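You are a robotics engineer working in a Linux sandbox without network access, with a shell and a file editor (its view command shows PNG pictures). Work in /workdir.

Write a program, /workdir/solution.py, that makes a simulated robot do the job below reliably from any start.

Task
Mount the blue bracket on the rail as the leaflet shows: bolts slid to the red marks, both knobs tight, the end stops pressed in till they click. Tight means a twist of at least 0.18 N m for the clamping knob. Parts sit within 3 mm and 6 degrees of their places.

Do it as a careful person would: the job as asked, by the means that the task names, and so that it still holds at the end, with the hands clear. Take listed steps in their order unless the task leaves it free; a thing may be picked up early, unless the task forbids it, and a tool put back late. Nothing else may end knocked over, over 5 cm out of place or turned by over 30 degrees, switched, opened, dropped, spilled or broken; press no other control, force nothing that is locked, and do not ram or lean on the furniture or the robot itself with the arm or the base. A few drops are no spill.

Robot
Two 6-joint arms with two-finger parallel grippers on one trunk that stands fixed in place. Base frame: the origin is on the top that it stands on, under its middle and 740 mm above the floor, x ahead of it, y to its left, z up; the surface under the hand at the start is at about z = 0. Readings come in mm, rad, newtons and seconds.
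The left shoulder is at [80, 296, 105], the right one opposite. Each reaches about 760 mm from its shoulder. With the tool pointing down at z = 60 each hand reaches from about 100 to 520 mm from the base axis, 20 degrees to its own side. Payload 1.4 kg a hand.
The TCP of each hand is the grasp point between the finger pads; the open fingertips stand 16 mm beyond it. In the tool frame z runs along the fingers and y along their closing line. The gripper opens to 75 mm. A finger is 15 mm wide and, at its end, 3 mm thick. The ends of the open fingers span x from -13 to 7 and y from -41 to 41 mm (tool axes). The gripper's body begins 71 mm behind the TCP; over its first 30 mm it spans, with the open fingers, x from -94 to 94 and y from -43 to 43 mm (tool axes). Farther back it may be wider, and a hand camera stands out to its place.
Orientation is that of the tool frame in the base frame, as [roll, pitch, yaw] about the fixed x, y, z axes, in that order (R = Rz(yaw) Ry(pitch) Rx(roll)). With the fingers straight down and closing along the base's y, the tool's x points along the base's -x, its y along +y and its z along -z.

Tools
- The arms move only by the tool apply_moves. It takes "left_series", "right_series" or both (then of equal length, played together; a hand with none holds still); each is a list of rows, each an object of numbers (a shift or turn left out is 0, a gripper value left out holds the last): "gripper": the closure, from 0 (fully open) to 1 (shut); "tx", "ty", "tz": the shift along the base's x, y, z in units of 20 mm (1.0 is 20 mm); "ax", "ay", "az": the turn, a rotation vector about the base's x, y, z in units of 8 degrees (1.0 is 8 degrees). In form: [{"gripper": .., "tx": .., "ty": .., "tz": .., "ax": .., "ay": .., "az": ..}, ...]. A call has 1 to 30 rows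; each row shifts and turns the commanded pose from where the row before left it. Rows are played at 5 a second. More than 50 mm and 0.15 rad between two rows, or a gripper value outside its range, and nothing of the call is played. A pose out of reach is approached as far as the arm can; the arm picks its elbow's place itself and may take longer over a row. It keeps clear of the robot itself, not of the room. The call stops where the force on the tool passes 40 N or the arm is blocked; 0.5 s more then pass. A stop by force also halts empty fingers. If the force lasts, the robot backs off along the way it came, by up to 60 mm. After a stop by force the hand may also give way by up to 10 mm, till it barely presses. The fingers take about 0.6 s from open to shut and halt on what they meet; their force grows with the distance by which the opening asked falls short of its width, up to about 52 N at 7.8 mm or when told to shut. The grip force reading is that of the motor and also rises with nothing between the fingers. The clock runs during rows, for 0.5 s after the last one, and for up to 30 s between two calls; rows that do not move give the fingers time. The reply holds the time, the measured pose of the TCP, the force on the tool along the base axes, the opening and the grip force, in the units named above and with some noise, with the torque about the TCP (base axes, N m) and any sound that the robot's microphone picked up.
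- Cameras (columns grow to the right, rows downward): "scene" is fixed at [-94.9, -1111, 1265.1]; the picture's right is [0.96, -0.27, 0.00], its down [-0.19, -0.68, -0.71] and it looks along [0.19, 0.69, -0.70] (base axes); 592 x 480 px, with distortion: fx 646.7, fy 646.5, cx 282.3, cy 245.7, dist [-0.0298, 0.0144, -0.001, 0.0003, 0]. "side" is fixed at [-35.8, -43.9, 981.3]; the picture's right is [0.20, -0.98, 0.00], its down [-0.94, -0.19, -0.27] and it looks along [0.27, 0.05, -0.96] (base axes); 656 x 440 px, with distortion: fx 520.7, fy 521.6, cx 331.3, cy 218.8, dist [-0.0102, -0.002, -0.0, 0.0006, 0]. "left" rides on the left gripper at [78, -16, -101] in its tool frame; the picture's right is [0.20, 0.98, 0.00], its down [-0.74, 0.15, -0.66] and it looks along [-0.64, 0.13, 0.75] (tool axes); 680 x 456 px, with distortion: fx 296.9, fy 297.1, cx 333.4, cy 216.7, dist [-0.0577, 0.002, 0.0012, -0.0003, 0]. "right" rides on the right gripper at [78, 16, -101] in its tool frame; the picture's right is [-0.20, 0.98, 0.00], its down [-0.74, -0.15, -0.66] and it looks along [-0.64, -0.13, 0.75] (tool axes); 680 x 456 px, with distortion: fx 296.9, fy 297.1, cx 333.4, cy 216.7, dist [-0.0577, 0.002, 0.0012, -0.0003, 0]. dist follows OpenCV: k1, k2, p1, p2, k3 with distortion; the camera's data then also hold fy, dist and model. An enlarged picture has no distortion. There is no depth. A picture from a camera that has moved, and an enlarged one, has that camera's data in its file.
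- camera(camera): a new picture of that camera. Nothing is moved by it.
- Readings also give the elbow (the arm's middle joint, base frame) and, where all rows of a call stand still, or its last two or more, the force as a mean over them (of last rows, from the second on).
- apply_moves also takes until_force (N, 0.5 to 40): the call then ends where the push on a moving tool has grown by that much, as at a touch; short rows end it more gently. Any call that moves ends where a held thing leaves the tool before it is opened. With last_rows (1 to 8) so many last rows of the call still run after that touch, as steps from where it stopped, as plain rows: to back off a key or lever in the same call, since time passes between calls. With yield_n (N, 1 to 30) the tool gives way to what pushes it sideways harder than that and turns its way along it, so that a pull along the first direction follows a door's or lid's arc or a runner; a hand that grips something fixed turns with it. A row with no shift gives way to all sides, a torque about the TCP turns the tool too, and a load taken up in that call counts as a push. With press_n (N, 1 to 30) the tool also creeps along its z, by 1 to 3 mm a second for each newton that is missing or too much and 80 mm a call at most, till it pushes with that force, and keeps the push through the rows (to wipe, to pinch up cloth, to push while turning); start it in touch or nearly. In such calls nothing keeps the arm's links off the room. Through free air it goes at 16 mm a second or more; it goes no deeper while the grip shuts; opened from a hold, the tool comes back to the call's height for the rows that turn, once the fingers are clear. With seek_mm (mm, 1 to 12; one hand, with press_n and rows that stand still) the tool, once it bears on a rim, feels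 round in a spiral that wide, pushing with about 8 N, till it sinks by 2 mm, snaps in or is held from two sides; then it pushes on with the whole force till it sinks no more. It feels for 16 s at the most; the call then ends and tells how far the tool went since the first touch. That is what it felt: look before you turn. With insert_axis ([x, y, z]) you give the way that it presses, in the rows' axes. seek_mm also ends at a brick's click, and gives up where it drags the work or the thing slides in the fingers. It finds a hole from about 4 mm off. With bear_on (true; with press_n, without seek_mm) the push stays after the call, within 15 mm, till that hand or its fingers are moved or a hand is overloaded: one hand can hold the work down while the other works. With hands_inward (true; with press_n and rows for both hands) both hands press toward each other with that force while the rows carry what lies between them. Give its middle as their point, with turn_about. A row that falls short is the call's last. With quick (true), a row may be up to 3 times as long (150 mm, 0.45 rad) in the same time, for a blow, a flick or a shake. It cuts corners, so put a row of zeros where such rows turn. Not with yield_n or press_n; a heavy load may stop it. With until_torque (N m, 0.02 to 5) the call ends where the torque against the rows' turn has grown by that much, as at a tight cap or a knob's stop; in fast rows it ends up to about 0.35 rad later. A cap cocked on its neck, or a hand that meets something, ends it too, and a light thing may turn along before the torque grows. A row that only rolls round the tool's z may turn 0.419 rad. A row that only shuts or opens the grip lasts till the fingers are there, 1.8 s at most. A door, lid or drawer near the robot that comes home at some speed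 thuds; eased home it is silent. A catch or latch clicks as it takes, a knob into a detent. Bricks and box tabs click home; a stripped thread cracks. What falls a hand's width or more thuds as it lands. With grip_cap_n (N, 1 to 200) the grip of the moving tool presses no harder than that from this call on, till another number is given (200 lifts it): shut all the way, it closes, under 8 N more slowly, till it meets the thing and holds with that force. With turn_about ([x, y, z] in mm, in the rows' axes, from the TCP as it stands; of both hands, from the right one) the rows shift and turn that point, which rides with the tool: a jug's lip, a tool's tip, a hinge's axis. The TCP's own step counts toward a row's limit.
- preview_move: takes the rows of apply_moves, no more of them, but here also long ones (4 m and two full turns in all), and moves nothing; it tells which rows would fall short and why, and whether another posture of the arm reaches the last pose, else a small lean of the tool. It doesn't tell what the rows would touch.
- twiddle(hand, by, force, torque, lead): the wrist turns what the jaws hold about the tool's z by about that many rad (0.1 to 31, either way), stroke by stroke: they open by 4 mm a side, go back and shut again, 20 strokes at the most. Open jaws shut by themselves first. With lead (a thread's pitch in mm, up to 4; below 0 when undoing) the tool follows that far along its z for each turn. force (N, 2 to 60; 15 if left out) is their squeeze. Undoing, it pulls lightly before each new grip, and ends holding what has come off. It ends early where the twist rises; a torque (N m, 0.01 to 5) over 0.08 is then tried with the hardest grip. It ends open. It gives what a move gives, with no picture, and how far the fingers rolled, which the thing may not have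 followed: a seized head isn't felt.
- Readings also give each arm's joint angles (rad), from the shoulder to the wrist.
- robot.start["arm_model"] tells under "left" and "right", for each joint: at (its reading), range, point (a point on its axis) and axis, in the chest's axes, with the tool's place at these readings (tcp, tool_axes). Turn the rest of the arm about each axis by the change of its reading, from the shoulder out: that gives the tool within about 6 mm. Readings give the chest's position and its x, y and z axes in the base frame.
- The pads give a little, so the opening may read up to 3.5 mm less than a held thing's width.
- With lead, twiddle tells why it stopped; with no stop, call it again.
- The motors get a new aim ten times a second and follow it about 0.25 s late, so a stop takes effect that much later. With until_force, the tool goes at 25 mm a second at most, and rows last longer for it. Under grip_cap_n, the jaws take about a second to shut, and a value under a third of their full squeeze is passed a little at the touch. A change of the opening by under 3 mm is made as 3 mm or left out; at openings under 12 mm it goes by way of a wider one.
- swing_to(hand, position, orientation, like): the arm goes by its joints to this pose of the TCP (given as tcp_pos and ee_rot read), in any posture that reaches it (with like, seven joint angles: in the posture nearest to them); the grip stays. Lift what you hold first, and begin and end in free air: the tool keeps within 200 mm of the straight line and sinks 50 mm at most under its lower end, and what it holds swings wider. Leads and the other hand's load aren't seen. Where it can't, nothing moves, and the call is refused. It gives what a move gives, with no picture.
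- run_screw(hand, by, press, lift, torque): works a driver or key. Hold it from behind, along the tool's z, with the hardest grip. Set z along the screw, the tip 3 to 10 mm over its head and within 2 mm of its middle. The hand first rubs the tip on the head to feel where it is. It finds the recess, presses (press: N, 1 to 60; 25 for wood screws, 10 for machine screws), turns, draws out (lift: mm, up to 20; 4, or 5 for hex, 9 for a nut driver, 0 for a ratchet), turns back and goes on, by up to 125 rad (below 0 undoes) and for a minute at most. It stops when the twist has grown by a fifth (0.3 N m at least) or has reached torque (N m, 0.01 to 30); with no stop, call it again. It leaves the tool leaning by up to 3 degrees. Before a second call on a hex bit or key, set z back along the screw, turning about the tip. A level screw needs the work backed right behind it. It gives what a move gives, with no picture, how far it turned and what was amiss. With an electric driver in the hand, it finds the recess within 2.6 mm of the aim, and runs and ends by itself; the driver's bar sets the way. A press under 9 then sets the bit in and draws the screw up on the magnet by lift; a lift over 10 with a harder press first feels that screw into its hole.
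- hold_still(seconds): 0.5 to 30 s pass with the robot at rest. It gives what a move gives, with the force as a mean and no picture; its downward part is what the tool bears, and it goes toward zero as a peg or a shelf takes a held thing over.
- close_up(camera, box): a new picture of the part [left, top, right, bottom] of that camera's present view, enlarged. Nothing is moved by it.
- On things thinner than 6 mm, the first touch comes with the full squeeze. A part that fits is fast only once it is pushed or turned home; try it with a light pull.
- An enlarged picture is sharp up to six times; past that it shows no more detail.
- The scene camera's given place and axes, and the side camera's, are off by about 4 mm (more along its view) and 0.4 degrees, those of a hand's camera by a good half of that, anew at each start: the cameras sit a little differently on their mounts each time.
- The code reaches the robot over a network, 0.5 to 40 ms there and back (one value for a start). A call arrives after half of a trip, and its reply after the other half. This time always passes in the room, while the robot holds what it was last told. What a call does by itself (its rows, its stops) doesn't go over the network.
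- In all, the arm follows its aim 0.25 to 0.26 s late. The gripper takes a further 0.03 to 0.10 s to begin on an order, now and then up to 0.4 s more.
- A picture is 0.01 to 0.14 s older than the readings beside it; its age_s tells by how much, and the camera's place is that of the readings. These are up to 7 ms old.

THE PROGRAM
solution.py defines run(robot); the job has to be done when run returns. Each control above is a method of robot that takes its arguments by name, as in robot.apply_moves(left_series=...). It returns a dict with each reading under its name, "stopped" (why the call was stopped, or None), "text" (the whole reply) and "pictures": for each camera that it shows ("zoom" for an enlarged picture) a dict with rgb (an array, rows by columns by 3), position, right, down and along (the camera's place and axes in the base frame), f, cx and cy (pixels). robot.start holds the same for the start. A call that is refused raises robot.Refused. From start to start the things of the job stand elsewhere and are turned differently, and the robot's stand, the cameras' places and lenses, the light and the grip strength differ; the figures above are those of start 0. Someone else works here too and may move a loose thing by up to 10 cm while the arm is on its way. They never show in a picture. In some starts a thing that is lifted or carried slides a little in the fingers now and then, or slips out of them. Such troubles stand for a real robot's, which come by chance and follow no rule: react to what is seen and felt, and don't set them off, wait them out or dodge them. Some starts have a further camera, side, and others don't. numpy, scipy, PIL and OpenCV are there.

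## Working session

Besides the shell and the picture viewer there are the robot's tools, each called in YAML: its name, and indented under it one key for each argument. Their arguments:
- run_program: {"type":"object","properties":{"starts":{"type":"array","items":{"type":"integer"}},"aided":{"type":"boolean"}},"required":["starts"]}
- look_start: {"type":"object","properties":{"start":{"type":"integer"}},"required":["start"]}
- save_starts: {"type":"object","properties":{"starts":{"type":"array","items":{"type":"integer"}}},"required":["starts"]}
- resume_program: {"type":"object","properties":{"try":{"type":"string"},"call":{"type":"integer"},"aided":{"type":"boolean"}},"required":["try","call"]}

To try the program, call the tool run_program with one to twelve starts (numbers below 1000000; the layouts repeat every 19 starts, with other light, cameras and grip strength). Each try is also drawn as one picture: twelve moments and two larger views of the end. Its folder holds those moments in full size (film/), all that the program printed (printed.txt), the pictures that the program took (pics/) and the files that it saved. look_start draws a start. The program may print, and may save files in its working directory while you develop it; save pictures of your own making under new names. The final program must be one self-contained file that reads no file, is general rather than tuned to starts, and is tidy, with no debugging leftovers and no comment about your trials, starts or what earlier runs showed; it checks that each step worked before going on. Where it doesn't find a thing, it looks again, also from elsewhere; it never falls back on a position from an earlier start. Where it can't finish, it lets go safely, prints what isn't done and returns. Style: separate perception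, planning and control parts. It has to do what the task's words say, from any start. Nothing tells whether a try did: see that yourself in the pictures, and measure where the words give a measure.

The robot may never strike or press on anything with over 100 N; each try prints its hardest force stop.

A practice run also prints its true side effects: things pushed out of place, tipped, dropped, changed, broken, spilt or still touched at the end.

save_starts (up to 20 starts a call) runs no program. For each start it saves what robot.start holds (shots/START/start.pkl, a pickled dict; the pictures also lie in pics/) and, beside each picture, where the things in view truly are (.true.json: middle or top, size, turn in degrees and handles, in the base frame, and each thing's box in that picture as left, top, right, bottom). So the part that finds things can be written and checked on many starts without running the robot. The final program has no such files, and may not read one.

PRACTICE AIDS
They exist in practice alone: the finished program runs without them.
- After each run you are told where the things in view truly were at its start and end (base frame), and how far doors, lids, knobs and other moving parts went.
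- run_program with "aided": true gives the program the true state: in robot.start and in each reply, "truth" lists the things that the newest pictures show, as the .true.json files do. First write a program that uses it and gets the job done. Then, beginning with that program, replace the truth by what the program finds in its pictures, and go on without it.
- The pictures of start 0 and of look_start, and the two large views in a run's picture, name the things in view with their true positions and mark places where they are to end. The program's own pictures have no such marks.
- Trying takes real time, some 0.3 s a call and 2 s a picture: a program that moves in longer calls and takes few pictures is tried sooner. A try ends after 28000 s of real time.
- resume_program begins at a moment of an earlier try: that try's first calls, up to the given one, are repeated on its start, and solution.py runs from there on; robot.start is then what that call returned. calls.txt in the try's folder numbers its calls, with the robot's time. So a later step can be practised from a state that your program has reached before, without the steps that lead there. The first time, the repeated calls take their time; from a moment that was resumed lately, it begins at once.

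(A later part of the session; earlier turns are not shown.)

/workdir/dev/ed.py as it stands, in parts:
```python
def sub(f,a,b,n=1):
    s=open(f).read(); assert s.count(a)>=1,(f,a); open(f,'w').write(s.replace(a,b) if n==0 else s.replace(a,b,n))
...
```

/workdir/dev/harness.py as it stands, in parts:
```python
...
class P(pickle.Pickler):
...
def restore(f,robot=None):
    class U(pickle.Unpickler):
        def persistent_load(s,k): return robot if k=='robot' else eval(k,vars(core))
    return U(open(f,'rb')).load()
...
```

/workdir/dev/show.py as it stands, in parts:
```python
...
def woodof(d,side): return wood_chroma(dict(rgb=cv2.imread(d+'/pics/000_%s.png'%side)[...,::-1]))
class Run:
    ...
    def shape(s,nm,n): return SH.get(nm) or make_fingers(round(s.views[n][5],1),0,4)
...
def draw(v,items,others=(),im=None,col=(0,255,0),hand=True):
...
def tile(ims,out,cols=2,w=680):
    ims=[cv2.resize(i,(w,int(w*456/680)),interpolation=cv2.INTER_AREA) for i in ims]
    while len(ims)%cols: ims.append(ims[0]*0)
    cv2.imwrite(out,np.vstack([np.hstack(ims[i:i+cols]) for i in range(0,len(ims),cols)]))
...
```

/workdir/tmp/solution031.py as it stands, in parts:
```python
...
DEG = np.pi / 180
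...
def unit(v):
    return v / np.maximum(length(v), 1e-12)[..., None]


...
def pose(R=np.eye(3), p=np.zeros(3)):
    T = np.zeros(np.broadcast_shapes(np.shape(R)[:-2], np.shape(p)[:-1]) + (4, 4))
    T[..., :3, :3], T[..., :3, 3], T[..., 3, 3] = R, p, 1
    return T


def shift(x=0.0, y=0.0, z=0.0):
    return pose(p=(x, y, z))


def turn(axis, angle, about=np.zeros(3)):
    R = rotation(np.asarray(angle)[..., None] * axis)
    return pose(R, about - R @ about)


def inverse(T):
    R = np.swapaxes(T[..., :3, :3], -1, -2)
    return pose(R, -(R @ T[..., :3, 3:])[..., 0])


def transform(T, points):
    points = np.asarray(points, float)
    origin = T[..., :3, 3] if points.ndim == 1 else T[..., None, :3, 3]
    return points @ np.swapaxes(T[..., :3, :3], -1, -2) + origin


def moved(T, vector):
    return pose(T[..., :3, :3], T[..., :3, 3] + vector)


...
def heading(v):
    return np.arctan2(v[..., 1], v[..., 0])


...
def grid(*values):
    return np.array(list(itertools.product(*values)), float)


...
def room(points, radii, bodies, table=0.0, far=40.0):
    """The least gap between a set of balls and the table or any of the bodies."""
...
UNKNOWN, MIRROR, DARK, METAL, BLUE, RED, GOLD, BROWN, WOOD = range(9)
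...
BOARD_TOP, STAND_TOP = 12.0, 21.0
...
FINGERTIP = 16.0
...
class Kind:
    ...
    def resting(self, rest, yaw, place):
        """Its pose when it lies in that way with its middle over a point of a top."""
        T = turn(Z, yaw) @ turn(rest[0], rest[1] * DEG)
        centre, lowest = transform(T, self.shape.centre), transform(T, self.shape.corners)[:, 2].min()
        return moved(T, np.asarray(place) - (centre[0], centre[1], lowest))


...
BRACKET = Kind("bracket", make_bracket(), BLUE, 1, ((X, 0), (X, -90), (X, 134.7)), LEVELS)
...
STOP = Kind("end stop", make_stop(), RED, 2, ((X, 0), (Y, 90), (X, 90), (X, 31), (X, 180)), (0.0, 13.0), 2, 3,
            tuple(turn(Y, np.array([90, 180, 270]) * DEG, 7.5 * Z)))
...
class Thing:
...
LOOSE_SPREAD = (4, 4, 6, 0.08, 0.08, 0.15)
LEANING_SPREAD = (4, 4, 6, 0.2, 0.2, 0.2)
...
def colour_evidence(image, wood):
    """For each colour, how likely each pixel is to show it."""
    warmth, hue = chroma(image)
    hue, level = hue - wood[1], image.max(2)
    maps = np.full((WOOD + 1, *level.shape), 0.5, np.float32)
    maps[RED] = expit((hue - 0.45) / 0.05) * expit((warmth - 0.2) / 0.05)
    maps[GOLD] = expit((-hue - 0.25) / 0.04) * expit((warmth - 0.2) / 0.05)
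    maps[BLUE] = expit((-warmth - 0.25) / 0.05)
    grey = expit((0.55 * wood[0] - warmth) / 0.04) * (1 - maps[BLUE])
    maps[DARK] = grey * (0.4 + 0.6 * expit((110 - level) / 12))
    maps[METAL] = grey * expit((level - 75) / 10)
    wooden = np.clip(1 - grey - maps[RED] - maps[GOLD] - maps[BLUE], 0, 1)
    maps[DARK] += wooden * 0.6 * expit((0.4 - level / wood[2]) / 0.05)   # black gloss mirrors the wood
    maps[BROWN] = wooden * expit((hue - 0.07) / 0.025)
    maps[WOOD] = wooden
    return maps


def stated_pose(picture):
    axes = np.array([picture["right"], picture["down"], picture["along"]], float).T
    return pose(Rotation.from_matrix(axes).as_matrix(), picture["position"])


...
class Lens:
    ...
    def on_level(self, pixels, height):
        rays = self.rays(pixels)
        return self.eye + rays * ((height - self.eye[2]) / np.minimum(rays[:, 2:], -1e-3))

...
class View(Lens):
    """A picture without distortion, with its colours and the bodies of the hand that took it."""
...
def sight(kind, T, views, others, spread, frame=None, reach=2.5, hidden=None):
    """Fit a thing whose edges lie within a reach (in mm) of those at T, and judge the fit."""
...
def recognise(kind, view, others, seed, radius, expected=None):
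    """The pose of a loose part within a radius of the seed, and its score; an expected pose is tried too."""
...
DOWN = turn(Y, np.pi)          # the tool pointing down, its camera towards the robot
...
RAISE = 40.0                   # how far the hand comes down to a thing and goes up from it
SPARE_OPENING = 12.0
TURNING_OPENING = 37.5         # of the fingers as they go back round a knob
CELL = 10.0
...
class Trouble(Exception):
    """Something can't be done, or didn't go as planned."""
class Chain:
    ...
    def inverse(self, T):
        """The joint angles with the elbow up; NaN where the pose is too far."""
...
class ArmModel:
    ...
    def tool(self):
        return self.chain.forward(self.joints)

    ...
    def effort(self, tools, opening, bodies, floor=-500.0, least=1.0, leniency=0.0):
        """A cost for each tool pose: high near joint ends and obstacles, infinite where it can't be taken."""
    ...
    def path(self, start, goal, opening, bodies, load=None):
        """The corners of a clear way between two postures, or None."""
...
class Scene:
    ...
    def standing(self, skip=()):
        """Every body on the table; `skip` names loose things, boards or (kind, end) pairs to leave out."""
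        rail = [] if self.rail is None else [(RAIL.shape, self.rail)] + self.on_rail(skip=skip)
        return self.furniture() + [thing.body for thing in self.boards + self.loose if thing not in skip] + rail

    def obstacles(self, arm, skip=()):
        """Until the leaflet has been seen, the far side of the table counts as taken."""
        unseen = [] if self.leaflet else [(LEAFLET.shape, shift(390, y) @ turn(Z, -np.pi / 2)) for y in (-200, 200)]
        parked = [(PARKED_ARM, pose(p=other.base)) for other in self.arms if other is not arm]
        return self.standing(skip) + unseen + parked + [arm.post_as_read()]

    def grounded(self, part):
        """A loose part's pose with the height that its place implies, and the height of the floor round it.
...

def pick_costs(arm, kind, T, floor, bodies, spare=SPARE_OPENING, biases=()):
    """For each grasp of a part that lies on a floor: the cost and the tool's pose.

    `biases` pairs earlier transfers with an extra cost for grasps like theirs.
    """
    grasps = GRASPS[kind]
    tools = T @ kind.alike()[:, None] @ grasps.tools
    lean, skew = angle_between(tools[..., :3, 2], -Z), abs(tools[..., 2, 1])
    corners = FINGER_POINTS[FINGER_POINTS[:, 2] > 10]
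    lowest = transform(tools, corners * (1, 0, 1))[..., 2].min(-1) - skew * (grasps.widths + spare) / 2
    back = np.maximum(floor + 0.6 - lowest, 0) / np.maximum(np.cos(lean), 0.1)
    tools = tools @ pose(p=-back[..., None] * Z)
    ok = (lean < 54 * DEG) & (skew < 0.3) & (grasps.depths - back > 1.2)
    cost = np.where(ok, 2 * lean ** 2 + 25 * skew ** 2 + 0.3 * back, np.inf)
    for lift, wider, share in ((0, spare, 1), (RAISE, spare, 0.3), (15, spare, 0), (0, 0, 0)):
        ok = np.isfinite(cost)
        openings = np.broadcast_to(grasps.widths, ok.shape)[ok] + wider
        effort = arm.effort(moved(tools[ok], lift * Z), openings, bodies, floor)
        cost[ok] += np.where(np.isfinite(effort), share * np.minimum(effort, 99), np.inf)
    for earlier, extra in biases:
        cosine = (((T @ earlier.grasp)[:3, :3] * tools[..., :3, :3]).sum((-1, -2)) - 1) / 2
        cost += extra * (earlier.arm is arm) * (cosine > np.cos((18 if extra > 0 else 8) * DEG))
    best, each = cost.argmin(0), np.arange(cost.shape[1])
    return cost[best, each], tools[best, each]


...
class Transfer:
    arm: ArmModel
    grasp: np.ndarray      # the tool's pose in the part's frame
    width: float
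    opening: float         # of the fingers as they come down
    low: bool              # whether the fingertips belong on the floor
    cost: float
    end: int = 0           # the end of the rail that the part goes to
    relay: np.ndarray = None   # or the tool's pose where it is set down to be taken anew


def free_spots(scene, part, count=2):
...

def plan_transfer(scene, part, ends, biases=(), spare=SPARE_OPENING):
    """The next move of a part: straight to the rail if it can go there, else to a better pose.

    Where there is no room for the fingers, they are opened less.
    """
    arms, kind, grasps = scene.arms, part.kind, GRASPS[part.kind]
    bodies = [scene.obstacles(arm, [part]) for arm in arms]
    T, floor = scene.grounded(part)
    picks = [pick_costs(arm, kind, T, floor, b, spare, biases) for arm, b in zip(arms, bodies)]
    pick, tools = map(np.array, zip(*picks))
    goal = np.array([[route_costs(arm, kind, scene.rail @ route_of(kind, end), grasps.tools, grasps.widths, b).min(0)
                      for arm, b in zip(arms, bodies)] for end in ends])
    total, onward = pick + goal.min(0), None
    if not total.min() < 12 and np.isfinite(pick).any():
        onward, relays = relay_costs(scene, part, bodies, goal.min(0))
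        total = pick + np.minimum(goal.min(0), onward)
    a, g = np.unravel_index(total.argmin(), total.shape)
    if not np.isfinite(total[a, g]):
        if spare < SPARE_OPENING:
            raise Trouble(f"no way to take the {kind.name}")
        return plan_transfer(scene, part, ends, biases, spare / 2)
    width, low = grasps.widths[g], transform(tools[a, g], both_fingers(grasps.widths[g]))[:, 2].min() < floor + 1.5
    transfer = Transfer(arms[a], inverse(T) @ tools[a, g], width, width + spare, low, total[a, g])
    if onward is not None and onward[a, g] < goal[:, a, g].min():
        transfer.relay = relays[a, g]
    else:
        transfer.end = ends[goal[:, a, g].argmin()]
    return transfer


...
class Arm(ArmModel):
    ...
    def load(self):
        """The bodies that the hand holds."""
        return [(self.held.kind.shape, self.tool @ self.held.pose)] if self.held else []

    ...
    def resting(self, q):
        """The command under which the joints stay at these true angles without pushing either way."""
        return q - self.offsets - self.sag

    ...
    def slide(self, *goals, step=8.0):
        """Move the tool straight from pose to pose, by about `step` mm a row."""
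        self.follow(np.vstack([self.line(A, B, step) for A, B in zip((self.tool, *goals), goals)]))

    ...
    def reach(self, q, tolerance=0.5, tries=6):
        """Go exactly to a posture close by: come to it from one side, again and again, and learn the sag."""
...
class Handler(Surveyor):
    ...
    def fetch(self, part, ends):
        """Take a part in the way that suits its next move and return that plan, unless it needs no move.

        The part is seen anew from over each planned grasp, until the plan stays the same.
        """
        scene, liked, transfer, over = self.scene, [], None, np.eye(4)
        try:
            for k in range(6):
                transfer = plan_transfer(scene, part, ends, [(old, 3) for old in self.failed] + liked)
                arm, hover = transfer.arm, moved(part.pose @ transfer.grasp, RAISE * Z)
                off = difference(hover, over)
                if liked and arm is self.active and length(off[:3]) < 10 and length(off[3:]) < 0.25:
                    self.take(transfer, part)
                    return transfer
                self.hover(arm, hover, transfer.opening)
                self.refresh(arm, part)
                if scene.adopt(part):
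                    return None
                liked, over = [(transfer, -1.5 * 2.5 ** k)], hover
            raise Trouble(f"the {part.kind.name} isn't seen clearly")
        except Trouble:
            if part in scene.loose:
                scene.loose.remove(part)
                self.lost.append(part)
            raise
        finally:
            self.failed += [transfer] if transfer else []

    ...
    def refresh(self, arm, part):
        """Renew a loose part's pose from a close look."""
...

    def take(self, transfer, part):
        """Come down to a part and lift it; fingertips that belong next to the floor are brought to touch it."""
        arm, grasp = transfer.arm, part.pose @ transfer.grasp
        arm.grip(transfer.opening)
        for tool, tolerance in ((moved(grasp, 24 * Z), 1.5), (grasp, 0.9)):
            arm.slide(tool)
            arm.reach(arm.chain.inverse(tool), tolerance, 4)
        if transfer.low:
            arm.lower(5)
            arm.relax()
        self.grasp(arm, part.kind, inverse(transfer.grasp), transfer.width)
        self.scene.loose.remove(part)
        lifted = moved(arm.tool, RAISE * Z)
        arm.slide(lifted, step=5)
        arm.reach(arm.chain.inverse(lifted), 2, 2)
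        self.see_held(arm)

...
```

```bash
cd /workdir && cat src/a_geometry.py && cat dev/ed.py && cat tools/build.py
```

```text
"""Mount the blue bracket on the slotted rail as the leaflet shows.

Lengths are in mm, angles in rad, poses are 4x4 matrices in the base frame.
The file has five parts: geometry, perception, planning, control and the job.
"""
import copy
import itertools
from collections import Counter
from contextlib import suppress
from dataclasses import dataclass
from functools import lru_cache

import cv2
import numpy as np
from scipy.optimize import least_squares
from scipy.spatial import ConvexHull
from scipy.spatial.transform import Rotation
from scipy.special import expit

# =============================================================================
# GEOMETRY: poses, solids and the shapes of the things
# =============================================================================

X, Y, Z = np.eye(3)
DEG = np.pi / 180
SIDES = (-1, 1)


def length(v):
    return np.linalg.norm(v, axis=-1)


def unit(v):
    return v / np.maximum(length(v), 1e-12)[..., None]


def rotation(vector):
    """The matrix of a rotation vector, or of each in an array of them."""
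    vector = np.asarray(vector, float)
    angle = length(vector)[..., None, None]
    K = np.cross(np.eye(3), unit(vector)[..., None, :])
    return np.eye(3) + np.sin(angle) * K + (1 - np.cos(angle)) * K @ K


def pose(R=np.eye(3), p=np.zeros(3)):
    T = np.zeros(np.broadcast_shapes(np.shape(R)[:-2], np.shape(p)[:-1]) + (4, 4))
    T[..., :3, :3], T[..., :3, 3], T[..., 3, 3] = R, p, 1
    return T


def shift(x=0.0, y=0.0, z=0.0):
    return pose(p=(x, y, z))


def turn(axis, angle, about=np.zeros(3)):
    R = rotation(np.asarray(angle)[..., None] * axis)
    return pose(R, about - R @ about)


def inverse(T):
    R = np.swapaxes(T[..., :3, :3], -1, -2)
    return pose(R, -(R @ T[..., :3, 3:])[..., 0])


def transform(T, points):
    points = np.asarray(points, float)
    origin = T[..., :3, 3] if points.ndim == 1 else T[..., None, :3, 3]
    return points @ np.swapaxes(T[..., :3, :3], -1, -2) + origin


def moved(T, vector):
    return pose(T[..., :3, :3], T[..., :3, 3] + vector)


def nudged(T, twist):
    """T shifted by twist[:3] and turned about its own origin by twist[3:], in outer axes."""
    return pose(rotation(twist[..., 3:]) @ T[:3, :3], T[:3, 3] + twist[..., :3])


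def difference(A, B):
    """The twist that nudges B onto A."""
    turned = Rotation.from_matrix(A[..., :3, :3] @ np.swapaxes(B[..., :3, :3], -1, -2)).as_rotvec()
    return np.concatenate([A[..., :3, 3] - B[..., :3, 3], turned], -1)


def flattened(T):
    """The pose put upright on the table."""
    return shift(*T[:2, 3]) @ turn(Z, heading(T[:3, 0]))


def heading(v):
    return np.arctan2(v[..., 1], v[..., 0])


def wrapped(angle, period=2 * np.pi):
    return (angle + period / 2) % period - period / 2


def angle_between(a, b):
    return np.arccos(np.clip((unit(a) * unit(b)).sum(-1), -1, 1))


def angle_about(axis, a, b):
    """The turn about a unit axis that takes direction a nearest to direction b."""
    return np.arctan2(np.cross(a, b) @ axis, (a * b).sum(-1) - (a @ axis) * (b @ axis))


def aligning(a, b):
    """The smallest rotation that takes direction a to direction b."""
    return rotation(unit(np.cross(a, b)) * angle_between(a, b))


def grid(*values):
    return np.array(list(itertools.product(*values)), float)


def spaced(start, end, step):
    """Even steps of at most this size, from after the start up to the end."""
    return np.linspace(start, end, 2 + int(abs(end - start) / step))[1:]


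def rounded_box(x, y, z, radius):
    """A box whose edges are bevelled, as a stand-in for rounded ones."""
    inner = [np.array(sorted(side)) + (radius, -radius) for side in (x, y, z)]
    return np.vstack([grid(*[side if i == k else inner[i] for i, side in enumerate((x, y, z))])
                      for k in range(3)])


def rings(profile, angles):
    """Points at these angles about z, for each (radius, z) of the profile."""
    return np.array([(r * np.cos(a), r * np.sin(a), z) for r, z in profile for a in angles])


def lathe(profile, sides=24):
    grow = 2 / (1 + np.cos(np.pi / sides))
    return rings([(grow * r, z) for r, z in profile], np.arange(sides) * 2 * np.pi / sides)


def prism(outline, heights):
    return np.array([(x, y, z) for z in heights for x, y in outline], float)


class Solid:
    """A convex solid of one colour: its planes and its edges."""

    def __init__(self, corners, colour=None):
        self.corners, self.colour = np.asarray(corners, float), colour
        hull = ConvexHull(self.corners)
        normals = hull.equations[:, :3]
        face = np.argmax(normals @ normals.T > 1 - 1e-7, axis=1)
        self.planes = hull.equations[np.unique(face)]
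        edges = [(*np.delete(hull.simplices[i], k), i, j)
                 for i in range(len(face)) for k, j in enumerate(hull.neighbors[i])
                 if i < j and face[i] != face[j]]
        a, b, i, j = np.array(edges).T
        self.edges = self.corners[np.c_[a, b]]
        self.edge_normals = normals[np.c_[i, j]]

    def span(self, origin, rays):
        """Where unit rays from one point enter and leave the solid, and its normals there."""
        slope = rays @ self.planes[:, :3].T
        slope[slope == 0] = 1e-12
        t = -(self.planes[:, :3] @ origin + self.planes[:, 3]) / slope
        t_in, t_out = np.where(slope < 0, t, -np.inf), np.where(slope > 0, t, np.inf)
        return t_in.max(1), t_out.min(1), self.planes[t_in.argmax(1), :3], self.planes[t_out.argmin(1), :3]


class Shape:
    """A rigid thing: a union of convex solids less some convex holes."""

    def __init__(self, solids, holes=()):
        self.solids, self.holes = list(solids), list(holes)
        both = self.solids + self.holes
        self.edges = np.vstack([s.edges for s in both])
        self.edge_normals = np.vstack([s.edge_normals for s in both])
        self.edge_of_hole = np.concatenate([np.full(len(s.edges), s in self.holes) for s in both])
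        self.corners = np.vstack([s.corners for s in self.solids])
        self.low, self.high = self.corners.min(0), self.corners.max(0)
        self.centre = (self.low + self.high) / 2
        self.radius = length(self.corners - self.centre).max()

    def cast(self, origin, rays):
        """For unit rays from one point: distance, surface normal and colour of the first hit."""
        n = len(rays)
        depth, normal, colour = np.full(n, np.inf), np.zeros((n, 3)), np.zeros(n, int)
        to_centre = self.centre - origin
        near = np.flatnonzero(to_centre @ to_centre - (rays @ to_centre) ** 2 < self.radius ** 2)
        if not len(near):
            return depth, normal, colour
        holes = [hole.span(origin, rays[near]) for hole in self.holes]
        for solid in self.solids:
            t_in, t_out, facing, _ = solid.span(origin, rays[near])
            for hole_in, hole_out, _, hole_normal in holes:
                inside = (hole_in <= t_in) & (t_in < hole_out)
                t_in = np.where(inside, hole_out, t_in)
                facing = np.where(inside[:, None], -hole_normal, facing)
            hit = (t_in < t_out) & (t_in > 0) & (t_in < depth[near])
            where = near[hit]
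            depth[where], normal[where], colour[where] = t_in[hit], facing[hit], solid.colour
        return depth, normal, colour

    def distance(self, points):
        """A lower bound of the points' distances from the shape; negative inside."""
        return np.min([(points @ s.planes[:, :3].T + s.planes[:, 3]).max(1) for s in self.solids], 0)


def room(points, radii, bodies, table=0.0, far=40.0):
    """The least gap between a set of balls and the table or any of the bodies."""
    gaps = np.minimum(points[..., 2] - table, far + radii)
    for shape, T in bodies:
        corners = transform(T, shape.corners)
        near = points[..., 2] < corners[:, 2].max() + far + radii
        local = transform(inverse(T), points[near])
        reach = far + np.broadcast_to(radii, near.shape)[near, None]
        inside = ((local > shape.low - reach) & (local < shape.high + reach)).all(1)
        near[near] = inside
        gaps[near] = np.minimum(gaps[near], shape.distance(local[inside]))
    return (gaps - radii).min(-1)
def sub(f,a,b,n=1):
    s=open(f).read(); assert s.count(a)>=1,(f,a); open(f,'w').write(s.replace(a,b) if n==0 else s.replace(a,b,n))
def cut(f,a,b,new):
    "replace from marker a up to marker b (None: the end)"
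    s=open(f).read(); i=s.index(a); j=len(s) if b is None else s.index(b,i+1); open(f,'w').write(s[:i]+new+s[j:])
A,B,C,D,Ec,F,G=['/workdir/src/'+x for x in('a_geometry.py','b_shapes.py','c_perception.py','d_planning.py','e_control.py','f_survey.py','g_job.py')]
import glob,os,sys,re
os.makedirs('/workdir/build',exist_ok=True)
s=''.join(open(f).read() for f in sorted(glob.glob('/workdir/src/*.py')))
open('/workdir/build/core.py','w').write(s)
f=''.join(l for l in s.splitlines(True) if not re.match(r'\s*(log|mark)\(',l))
open('/workdir/build/final.py','w').write(f)
if 'final' in sys.argv: open('/workdir/solution.py','w').write(f)
print(s.count('\n'),'lines')
```

```bash
cd /workdir && cat > dev/s58.py <<'EOF'
import sys; sys.path.insert(0,'/workdir/dev')
from show import *
np.set_printoptions(precision=2,suppress=True)
d='/workdir/runs/032_start58'; wood=woodof(d,'right'); out=[]
for n in (1286,1289,1308,1384):
    f=d+'/pics/%d_zoom.png'%n; c=json.load(open(f[:-4]+'.json')); c['rgb']=cv2.imread(f)[...,::-1].copy()
    v=View(c,stated_pose(c),wood,[]); m=v.colours[RED]>0.5; px=np.array(np.nonzero(m))[::-1].mean(1)
    seed=v.on_level(px[None],13)[0]*(1,1,0)
    T,s=recognise(STOP,v,[],seed,25); t=Thing(STOP,T)
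    print(n,'%.2f'%s,t.centre,'bottom %.1f'%t.bottom,'vertical parts of x,y,z',T[2,:3]); out.append(T)
pickle.dump(out,open('/workdir/tmp/s58.pkl','wb'))
EOF
python dev/s58.py; grep -n "STEP" runs/030_start39/dev.log | tail -12
```

```text
1286 0.63 [ 339.57 -314.43   10.6 ] bottom -2.4 vertical parts of x,y,z [0.87 0.4  0.3 ]
1289 0.68 [ 335.87 -334.75   -3.28] bottom -14.3 vertical parts of x,y,z [-0. -0.  1.]
1308 0.44 [ 325.68 -315.02   18.22] bottom 1.1 vertical parts of x,y,z [ 0.03  0.99 -0.11]
1384 0.50 [ 346.3  -337.14    4.29] bottom -8.6 vertical parts of x,y,z [-0.18 -0.07 -0.98]
612:[538 1033s/1410] STEP [('knob', -1)] 
916:[852 1426s/2172] STEP [('knob', -1)] 
954:[888 1494s/2266] STEP [('knob', -1)] 
1217:[1162 1851s/2966] STEP [('end stop', -1)] 
1244:[1191 1910s/3032] STEP [('end stop', -1)] 
1268:[1214 1948s/3088] STEP [('end stop', -1)] 
1273:[1216 1948s/3090] STEP [('end stop', 1)] 
1308:[1240 2023s/3187] STEP [('end stop', 1)] 
1327:[1265 2103s/3297] STEP [('end stop', 1)] 
1368:[1305 2188s/3406] STEP [('end stop', 1)] 
1394:[1331 2220s/3462] STEP [('end stop', 1)] 
1419:[1353 2247s/3502] STEP [('end stop', 1)] 
```

```bash
cd /workdir && cat > dev/s58b.py <<'EOF'
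import sys; sys.path.insert(0,'/workdir/dev')
from show import *
np.set_printoptions(precision=2,suppress=True)
d='/workdir/runs/032_start58'; wood=woodof(d,'right'); P=pickle.load(open('/workdir/tmp/s58.pkl','rb')); ims=[]
for n,T in zip((1286,1289,1308,1384),P):
    f=d+'/pics/%d_zoom.png'%n; c=json.load(open(f[:-4]+'.json')); c['rgb']=cv2.imread(f)[...,::-1].copy()
    v=View(c,stated_pose(c),wood,[]); ims.append(draw(v,[(STOP.shape,T)]))
    m=v.colours[RED]>0.5; px=np.array(np.nonzero(m))[::-1].mean(1); p=v.on_level(px[None],13)[0]
    T0=moved(P[0],p-transform(P[0],STOP.shape.centre))
    s=sight(STOP,T0,[v],[],LEANING_SPREAD,reach=4); s=sight(STOP,s.pose,[v],[],LOOSE_SPREAD)
    print(n,'%.2f sup %.2f col %.2f'%(s.score,s.support,s.colouring),Thing(STOP,s.pose).centre,s.pose[2,:3]); ims.append(draw(v,[(STOP.shape,s.pose)]))
    ims.append(cv2.cvtColor(np.uint8(255*v.colours[RED]),cv2.COLOR_GRAY2BGR))
tile(ims,'/workdir/tmp/m.png',3,480)
EOF
python dev/s58b.py
```

```text
1286 0.26 sup 0.11 col 0.37 [ 333.94 -314.88    7.04] [0.86 0.36 0.36]
1289 0.93 sup 0.64 col 0.74 [ 334.7  -324.47   15.89] [0.85 0.43 0.31]
1308 0.30 sup 0.17 col 0.33 [ 325.52 -310.71   11.65] [0.87 0.41 0.27]
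1384 0.33 sup 0.15 col 0.44 [ 335.24 -332.7    17.54] [0.85 0.41 0.32]
```

View /workdir/tmp/m.png

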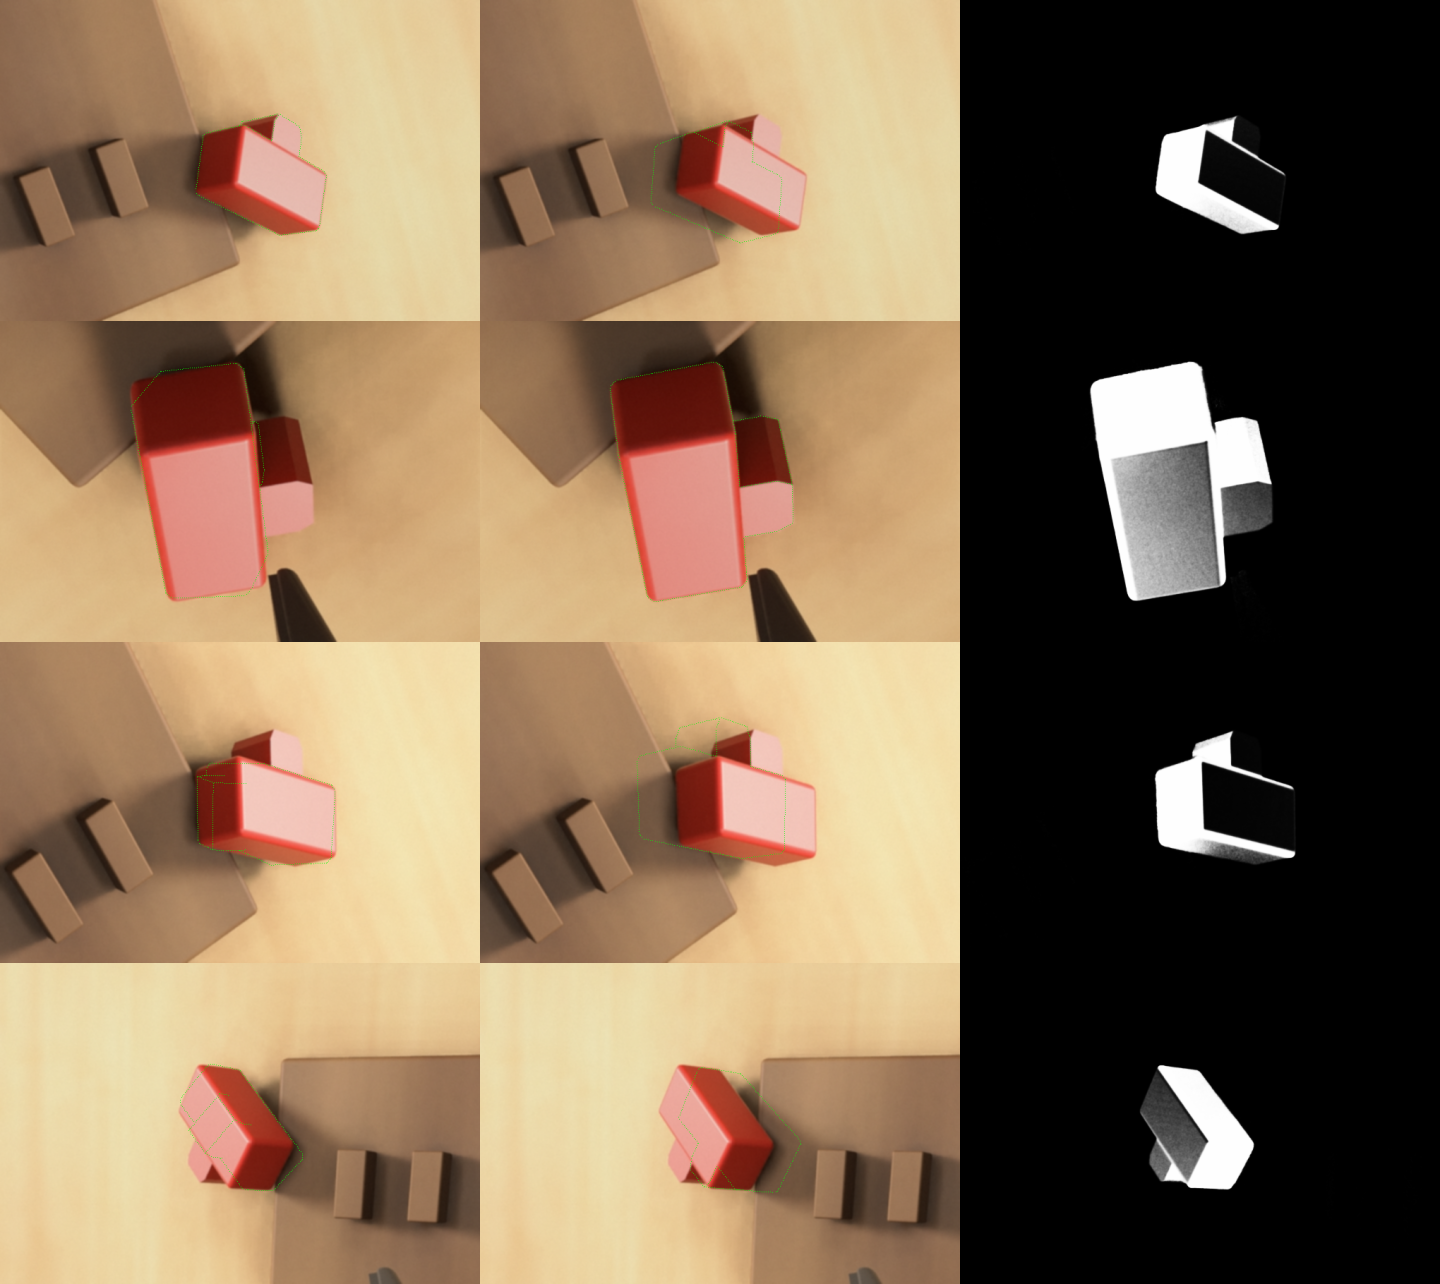

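```bash
cd /workdir && cat > tmp/e1.py <<'EOF'
import sys; sys.path.insert(0,'/workdir/dev')
from ed import *
sub(D,'''TURNING_OPENING = 37.5 ''','''SHOVE = 35.0                   # how far a part is pushed that can't be taken where it lies
TURNING_OPENING = 37.5 ''')
sub(D,'''def pick_costs(arm, kind, T, floor, bodies, spare=SPARE_OPENING, biases=()):
    """For each grasp of a part that lies on a floor: the cost and the tool's pose.

    `biases` pairs earlier transfers with an extra cost for grasps like theirs.
    """
''','''def bias_costs(arm, T, tools, biases):
    """Extra costs of tool poses at a part at T; `biases` pairs earlier transfers with the cost of poses like theirs."""
    cost = np.zeros(tools.shape[:-2])
    for earlier, extra in biases:
        cosine = (((T @ earlier.grasp)[:3, :3] * tools[..., :3, :3]).sum((-1, -2)) - 1) / 2
        cost += extra * (earlier.arm is arm) * (cosine > np.cos((18 if extra > 0 else 8) * DEG))
    return cost


def pick_costs(arm, kind, T, floor, bodies, spare=SPARE_OPENING, biases=()):
    """For each grasp of a part that lies on a floor: the cost and the tool's pose."""
''')
sub(D,'''    for earlier, extra in biases:
        cosine = (((T @ earlier.grasp)[:3, :3] * tools[..., :3, :3]).sum((-1, -2)) - 1) / 2
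        cost += extra * (earlier.arm is arm) * (cosine > np.cos((18 if extra > 0 else 8) * DEG))
    best, each''','''    cost += bias_costs(arm, T, tools, biases)
    best, each''')
sub(D,'''    relay: np.ndarray = None   # or the tool's pose where it is set down to be taken anew
''','''    relay: np.ndarray = None   # or the tool's pose where it is set down to be taken anew
    shove: np.ndarray = None   # or the shift of the shut fingers that push it along
''')
sub(D,'''def plan_transfer(scene, part, ends''','''def shove_lines(scene, part, T, floor):
    """Where the fingertips may touch a part at T to push it into the open, which way, and at what cost.

    A bracket that lies on its back is best pushed high on its plate, which tips it upright.
    """
    corners, centre = transform(T, part.kind.shape.corners), transform(T, part.kind.shape.centre)
    lines = grid(np.arange(0, 360, 22.5) * DEG, (4, BOARD_TOP + 4), (0,)).tolist()
    if part.kind is BRACKET and T[2, 1] < -0.9:
        lines.append((heading(-T[:3, 2]), floor + 36, -20))
    for bearing, height, cost in lines:
        way, touched = turn(Z, bearing)[:3, 0], corners[corners[:, 2] > height + 2]
        passed = corners + 2 * Z + np.outer((0.3, 0.6, 1), SHOVE * way)[:, None]
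        gaps = room(passed, 0, scene.standing([part]), -np.inf)
        if len(touched) and gaps.min() > 0:
            yield np.r_[centre[:2], height] + ((touched - centre) @ way).min() * way, way, cost - 0.5 * gaps[-1]


def plan_shove(scene, part, biases):
    """A push with the shut fingers; the camera's side of the hand is never turned away from the part."""
    (T, floor), run_up, plans = scene.grounded(part), 8.0, []
    yaw, pitch, roll = grid(np.arange(90, 271, 45), (-25, 0, 25), (-25, 0, 25)).T * DEG
    for (touch, way, extra), arm in itertools.product(shove_lines(scene, part, T, floor), scene.arms):
        tools = turn(Z, heading(way) + yaw) @ DOWN @ turn(Y, pitch) @ turn(X, roll) @ shift(z=-FINGERTIP)
        tools, bodies = moved(tools, touch - run_up * way), scene.obstacles(arm, [part])
        stroke = (run_up + SHOVE) * way
        cost = extra + 8 * (pitch ** 2 + roll ** 2) + np.cos(yaw) ** 2 + bias_costs(arm, T, tools, biases)
        cost += np.max([arm.effort(moved(tools, lift * Z), 0, bodies + [(part.kind.shape, T)])
                        for lift in (0, 15, RAISE)], 0)
        cost += np.max([arm.effort(moved(tools, offset), 0, bodies)
                        for offset in (stroke / 2, stroke, stroke + RAISE * Z)], 0)
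        if np.isfinite(cost.min()):
            plans.append(Transfer(arm, inverse(T) @ tools[cost.argmin()], 0, 0, False, cost.min(), shove=stroke))
    if not plans or sum(earlier.shove is not None and extra > 0 for earlier, extra in biases) > 4:
        raise Trouble(f"no way to take the {part.kind.name}")
    return min(plans, key=lambda plan: plan.cost)


def plan_transfer(scene, part, ends''')
sub(D,'''    Where there is no room for the fingers, they are opened less.
''','''    Where there is no room for the fingers, they are opened less; if that won't do, the part is pushed along.
''')
sub(D,'''            raise Trouble(f"no way to take the {kind.name}")
        return plan_transfer''','''            return plan_shove(scene, part, biases)
        return plan_transfer''')
sub(G,'''        """Take a part in the way that suits its next move and return that plan, unless it needs no move.
''','''        """Take a part in the way that suits its next move and return that plan; None if it needn't be carried.
''')
sub(G,'''                    self.take(transfer, part)
                    return transfer
''','''                    if transfer.shove is not None:
                        self.shove(transfer, part)
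                        return None
                    self.take(transfer, part)
                    return transfer
''')
sub(G,'''    def take(self, transfer, part):''','''    def shove(self, transfer, part):
        """Come down beside a part, push it along and see how it lies then."""
        arm, start = transfer.arm, part.pose @ transfer.grasp
        arm.slide(moved(start, 24 * Z))
        arm.reach(arm.chain.inverse(moved(start, 24 * Z)), 1.5, 4)
        arm.slide(start, moved(start, transfer.shove), step=4)
        arm.slide(moved(start, 0.8 * transfer.shove), moved(start, 0.8 * transfer.shove + RAISE * Z))
        part.pose = moved(part.pose, SHOVE * unit(transfer.shove))
        self.refresh(arm, part)

    def take(self, transfer, part):''')
EOF
python tmp/e1.py && python tools/build.py && cat > dev/shove0.py <<'EOF'
import sys; sys.path.insert(0,'/workdir/dev')
from show import *
core.log=lambda *a:None
np.set_printoptions(precision=2,suppress=True)
job=restore('/workdir/runs/030_start39/step1216.pkl'); sc=job.scene
part=[p for p in sc.loose if p.kind is STOP][0]; print(part.centre,part.pose[2,:3])
T=pickle.load(open('/workdir/tmp/s58.pkl','rb'))[0]; part.pose=moved(T,np.array([341,-326,13])-transform(T,STOP.shape.centre))
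t0=time.time(); t=plan_transfer(sc,part,[1]); print(t.arm.side,t.cost,t.shove,(part.pose@t.grasp)[:3],time.time()-t0)
EOF
python dev/shove0.py; cat dev/evrec.py | head -50
```

```text
2488 lines
[ 335.2  -323.7    22.83] [0.06 0.98 0.18]
right 27.168271911224302 None [[  -0.86    0.47   -0.19  342.17]
 [   0.5     0.83   -0.24 -322.87]
 [   0.04   -0.3    -0.95   23.53]] 12.188116550445557
import sys; sys.path.insert(0,'/workdir/dev')
from show import *
from multiprocessing import Pool
def view(c):
    p=json.load(open(c['pic'][:-4]+'.json')); p['rgb']=cv2.imread(c['pic'])[...,::-1].copy()
    _,_,side,P,wood,opening,tool,reading=c['view'][:8]
    if len(wood)<3: wood=woodof('/workdir/runs/'+c['run'],side)
    v=View(p,P,wood,[(make_fingers(round(opening,1)),tool),(PALM,tool)]); v.tool=tool; return v
def one(c):
    v=view(c); kind=getattr(core,c['kind']); others=[(SH[a],T) for a,T in c['others']]
    seed=v.eye+c['ray']*(20-v.eye[2])/c['ray'][2]; seed[2]=np.mean(kind.heights)
    T,s=recognise(kind,v,others,seed,0.7*kind.shape.radius+8); f=Sighting(T,s,0)
    cen=transform(f.pose,kind.shape.centre); tilt=angle_between(f.pose[:3,2],Z)/DEG
    if c['lab'] is None: return 'F',f.score,f.support,f.colouring
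    vis=1-v.hidden([])[tuple(np.clip(np.int32(v.project(around(c['lab'][0],12))),0,v.size-1).T[::-1])].mean()
    ok=length(np.cross(cen-c['lab'][0],c['ray']))<7 and abs(tilt-c['lab'][1])<12
    return ('T' if ok else 'W' if vis>0.99 else 'H'),f.score,f.support,f.colouring
if __name__=='__main__':
    cases=[c for c in pickle.load(open('/workdir/tmp/locset.pkl','rb')) if c['kind'] in sys.argv[1:]]
    res=Pool(2).map(one,cases)
    for k in sys.argv[1:]:
        for lab in 'TWHF':
            rs=sorted((r[1],r[2],r[3],c['run'][2:].replace('_start','/')+':%d'%c['n']) for r,c in zip(res,cases) if c['kind']==k and r[0]==lab)
            if not rs: continue
            a=np.array([r[:3] for r in rs]); ex=rs[:5] if lab=='T' else rs[::-1][:6]
            print(k,lab,len(rs),'score pct',np.round(np.percentile(a[:,0],[5,25,50,95]),2).tolist(),' '.join('%s=%.2f(%.2f)'%(e[3],e[0],e[1]) for e in ex))
```

```bash
cd /workdir && cat >> dev/shove0.py <<'EOF'
c=part.centre
for a in (3,8,-8):
    axis=unit(np.cross(part.pose[:3,2],Z)); p=Thing(STOP,turn(axis,a*DEG,c)@part.pose); sc.loose[sc.loose.index(part)]=p
    t0=time.time(); t=plan_transfer(sc,p,[1]); tool=p.pose@t.grasp
    print(p.pose[2,:3],t.arm.side,'%.1f'%t.cost,t.shove,'tip',transform(tool,16*Z),'z',tool[:3,2],'x',tool[:3,0],'%.1fs'%(time.time()-t0)); sc.loose[sc.loose.index(p)]=part
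# bracket on its back at several places
job=restore('/workdir/runs/030_start39/step182.pkl'); sc=job.scene
br=[p for p in sc.loose if p.kind is BRACKET][0]
for place,yaw in (((380,-120,0),0),((380,-120,0),90),((380,-120,0),180),((380,-120,0),270),((330,90,0),30),((250,-110,0),150),((250,-110,0),-30)):
    br.pose=BRACKET.resting((X,-90),yaw*DEG,place); t0=time.time()
    try:
        t=plan_transfer(sc,br,[0]); tool=br.pose@t.grasp
        print(place,yaw,br.pose[2,:3],t.arm.side,'%.1f'%t.cost,t.shove,-br.pose[:3,2],'tip',transform(tool,16*Z),'z',tool[:3,2],'%.1fs'%(time.time()-t0))
    except Trouble as e: print(place,yaw,e,room(transform(br.pose,BRACKET.shape.corners),0,sc.standing([br]),-np.inf))
EOF
python dev/shove0.py
```

```text
[ 335.2  -323.7    22.83] [0.06 0.98 0.18]
right 27.168271911224302 None [[  -0.86    0.47   -0.19  342.17]
 [   0.5     0.83   -0.24 -322.87]
 [   0.04   -0.3    -0.95   23.53]] 12.448575019836426
[0.85 0.4  0.35] right -5.1 [39.73 16.46  0.  ] tip [ 322.81 -333.54   16.03] z [ 0.24  0.52 -0.82] x [-0.35  0.84  0.42] 1.3s
[0.82 0.38 0.43] right -10.2 [43.  0.  0.] tip [ 313.95 -326.     16.22] z [ 0. -0. -1.] x [0. 1. 0.] 1.3s
[0.89 0.42 0.16] right -8.1 [43.  0.  0.] tip [ 318.7  -326.     15.97] z [ 0. -0. -1.] x [ 0.  1. -0.] 1.2s
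(380, -120, 0) 0 [ 0. -1.  0.] right -11.8 [16.46 39.73  0.  ] [-0. -1. -0.] tip [ 360.31 -167.53   16.  ] z [ 0. -0. -1.] 1.4s
(380, -120, 0) 90 [ 0. -1.  0.] right -36.9 [43. -0.  0.] [ 1. -0. -0.] tip [ 390.2 -120.    36. ] z [ 0.42  0.   -0.91] 2.5s
(380, -120, 0) 180 [ 0. -1.  0.] right -10.3 [39.73 16.46  0.  ] [ 0.  1. -0.] tip [ 329.54 -140.9    16.  ] z [ 0. -0. -1.] 1.8s
(380, -120, 0) 270 [ 0. -1.  0.] right -17.6 [39.73 16.46  0.  ] [-1.  0. -0.] tip [ 332.47 -139.69   16.  ] z [-0.  0. -1.] 2.2s
(330, 90, 0) 30 [ 0. -1.  0.] left -25.9 [ 21.5  -37.24   0.  ] [ 0.5  -0.87 -0.  ] tip [335.1   81.17  36.  ] z [ 0.21 -0.37 -0.91] 3.3s
(250, -110, 0) 150 [ 0. -1.  0.] right -1.4 [-39.73  16.46   0.  ] [ 0.5   0.87 -0.  ] tip [ 313.29 -136.22   16.  ] z [ 0.  0. -1.] 0.4s
(250, -110, 0) -30 no way to take the bracket -5.795746197716198
```

```bash
cd /workdir && time python dev/evrec.py STOP && cat > tmp/e2.py <<'EOF'
import sys; sys.path.insert(0,'/workdir/dev')
from ed import *
sub(C,'''    maps[RED] = expit((hue - 0.45) / 0.05) * expit((warmth - 0.2) / 0.05)
''','''    glare = np.clip((level / wood[2] - 0.8) / 0.2, 0, 1)   # turns red to pink
    maps[RED] = expit((hue - 0.45 + 0.17 * glare) / 0.05) * expit((warmth - 0.2) / 0.05)
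''')
EOF
python tmp/e2.py && python tools/build.py && python dev/s58.py && python dev/s58b.py && python dev/evrec.py STOP
```

```text
STOP T 50 score pct [0.86, 1.04, 1.08, 1.13] 7/9:1287=0.57(0.57) 7/10:1415=0.81(0.81) 7/1:1304=0.82(0.82) 7/10:1412=0.91(0.91) 7/18:92=0.94(0.94)
STOP W 3 score pct [0.75, 0.78, 0.81, 1.14] 7/6:1134=1.18(1.18) 7/8:1361=0.81(0.81) 7/10:87=0.75(0.75)
STOP H 2 score pct [0.84, 0.85, 0.85, 0.86] 7/1:84=0.86(0.86) 7/8:79=0.84(0.84)
2489 lines
1286 0.76 [ 339.79 -314.51   10.12] bottom -2.8 vertical parts of x,y,z [0.87 0.4  0.29]
1289 0.73 [ 335.72 -334.14   -2.02] bottom -13.0 vertical parts of x,y,z [-0. -0.  1.]
1308 0.55 [ 325.65 -315.01   18.25] bottom 0.8 vertical parts of x,y,z [ 0.03  0.99 -0.13]
1384 0.67 [ 343.62 -335.84   17.65] bottom 0.3 vertical parts of x,y,z [-0.39 -0.38 -0.84]
1286 0.86 sup 0.58 col 0.71 [ 340.72 -314.88    7.56] [0.87 0.37 0.31]
1289 1.03 sup 0.65 col 0.96 [ 334.7  -324.45   15.93] [0.85 0.43 0.31]
1308 0.81 sup 0.56 col 0.65 [ 334.42 -317.91    3.  ] [0.86 0.39 0.33]
1384 1.00 sup 0.63 col 0.92 [ 343.67 -333.35   12.97] [0.85 0.38 0.37]
STOP T 51 score pct [0.93, 1.04, 1.08, 1.13] 7/9:1287=0.57(0.57) 7/1:1304=0.82(0.82) 7/18:92=0.93(0.93) 7/10:1415=0.93(0.93) 7/10:1412=0.97(0.97)
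STOP W 2 score pct [0.83, 0.9, 1.0, 1.16] 7/6:1134=1.18(1.18) 7/8:1361=0.81(0.81)
STOP H 2 score pct [0.85, 0.85, 0.85, 0.86] 7/1:84=0.86(0.86) 7/8:79=0.84(0.84)
real	0m29.634s
user	0m56.793s
sys	0m0.265s
```

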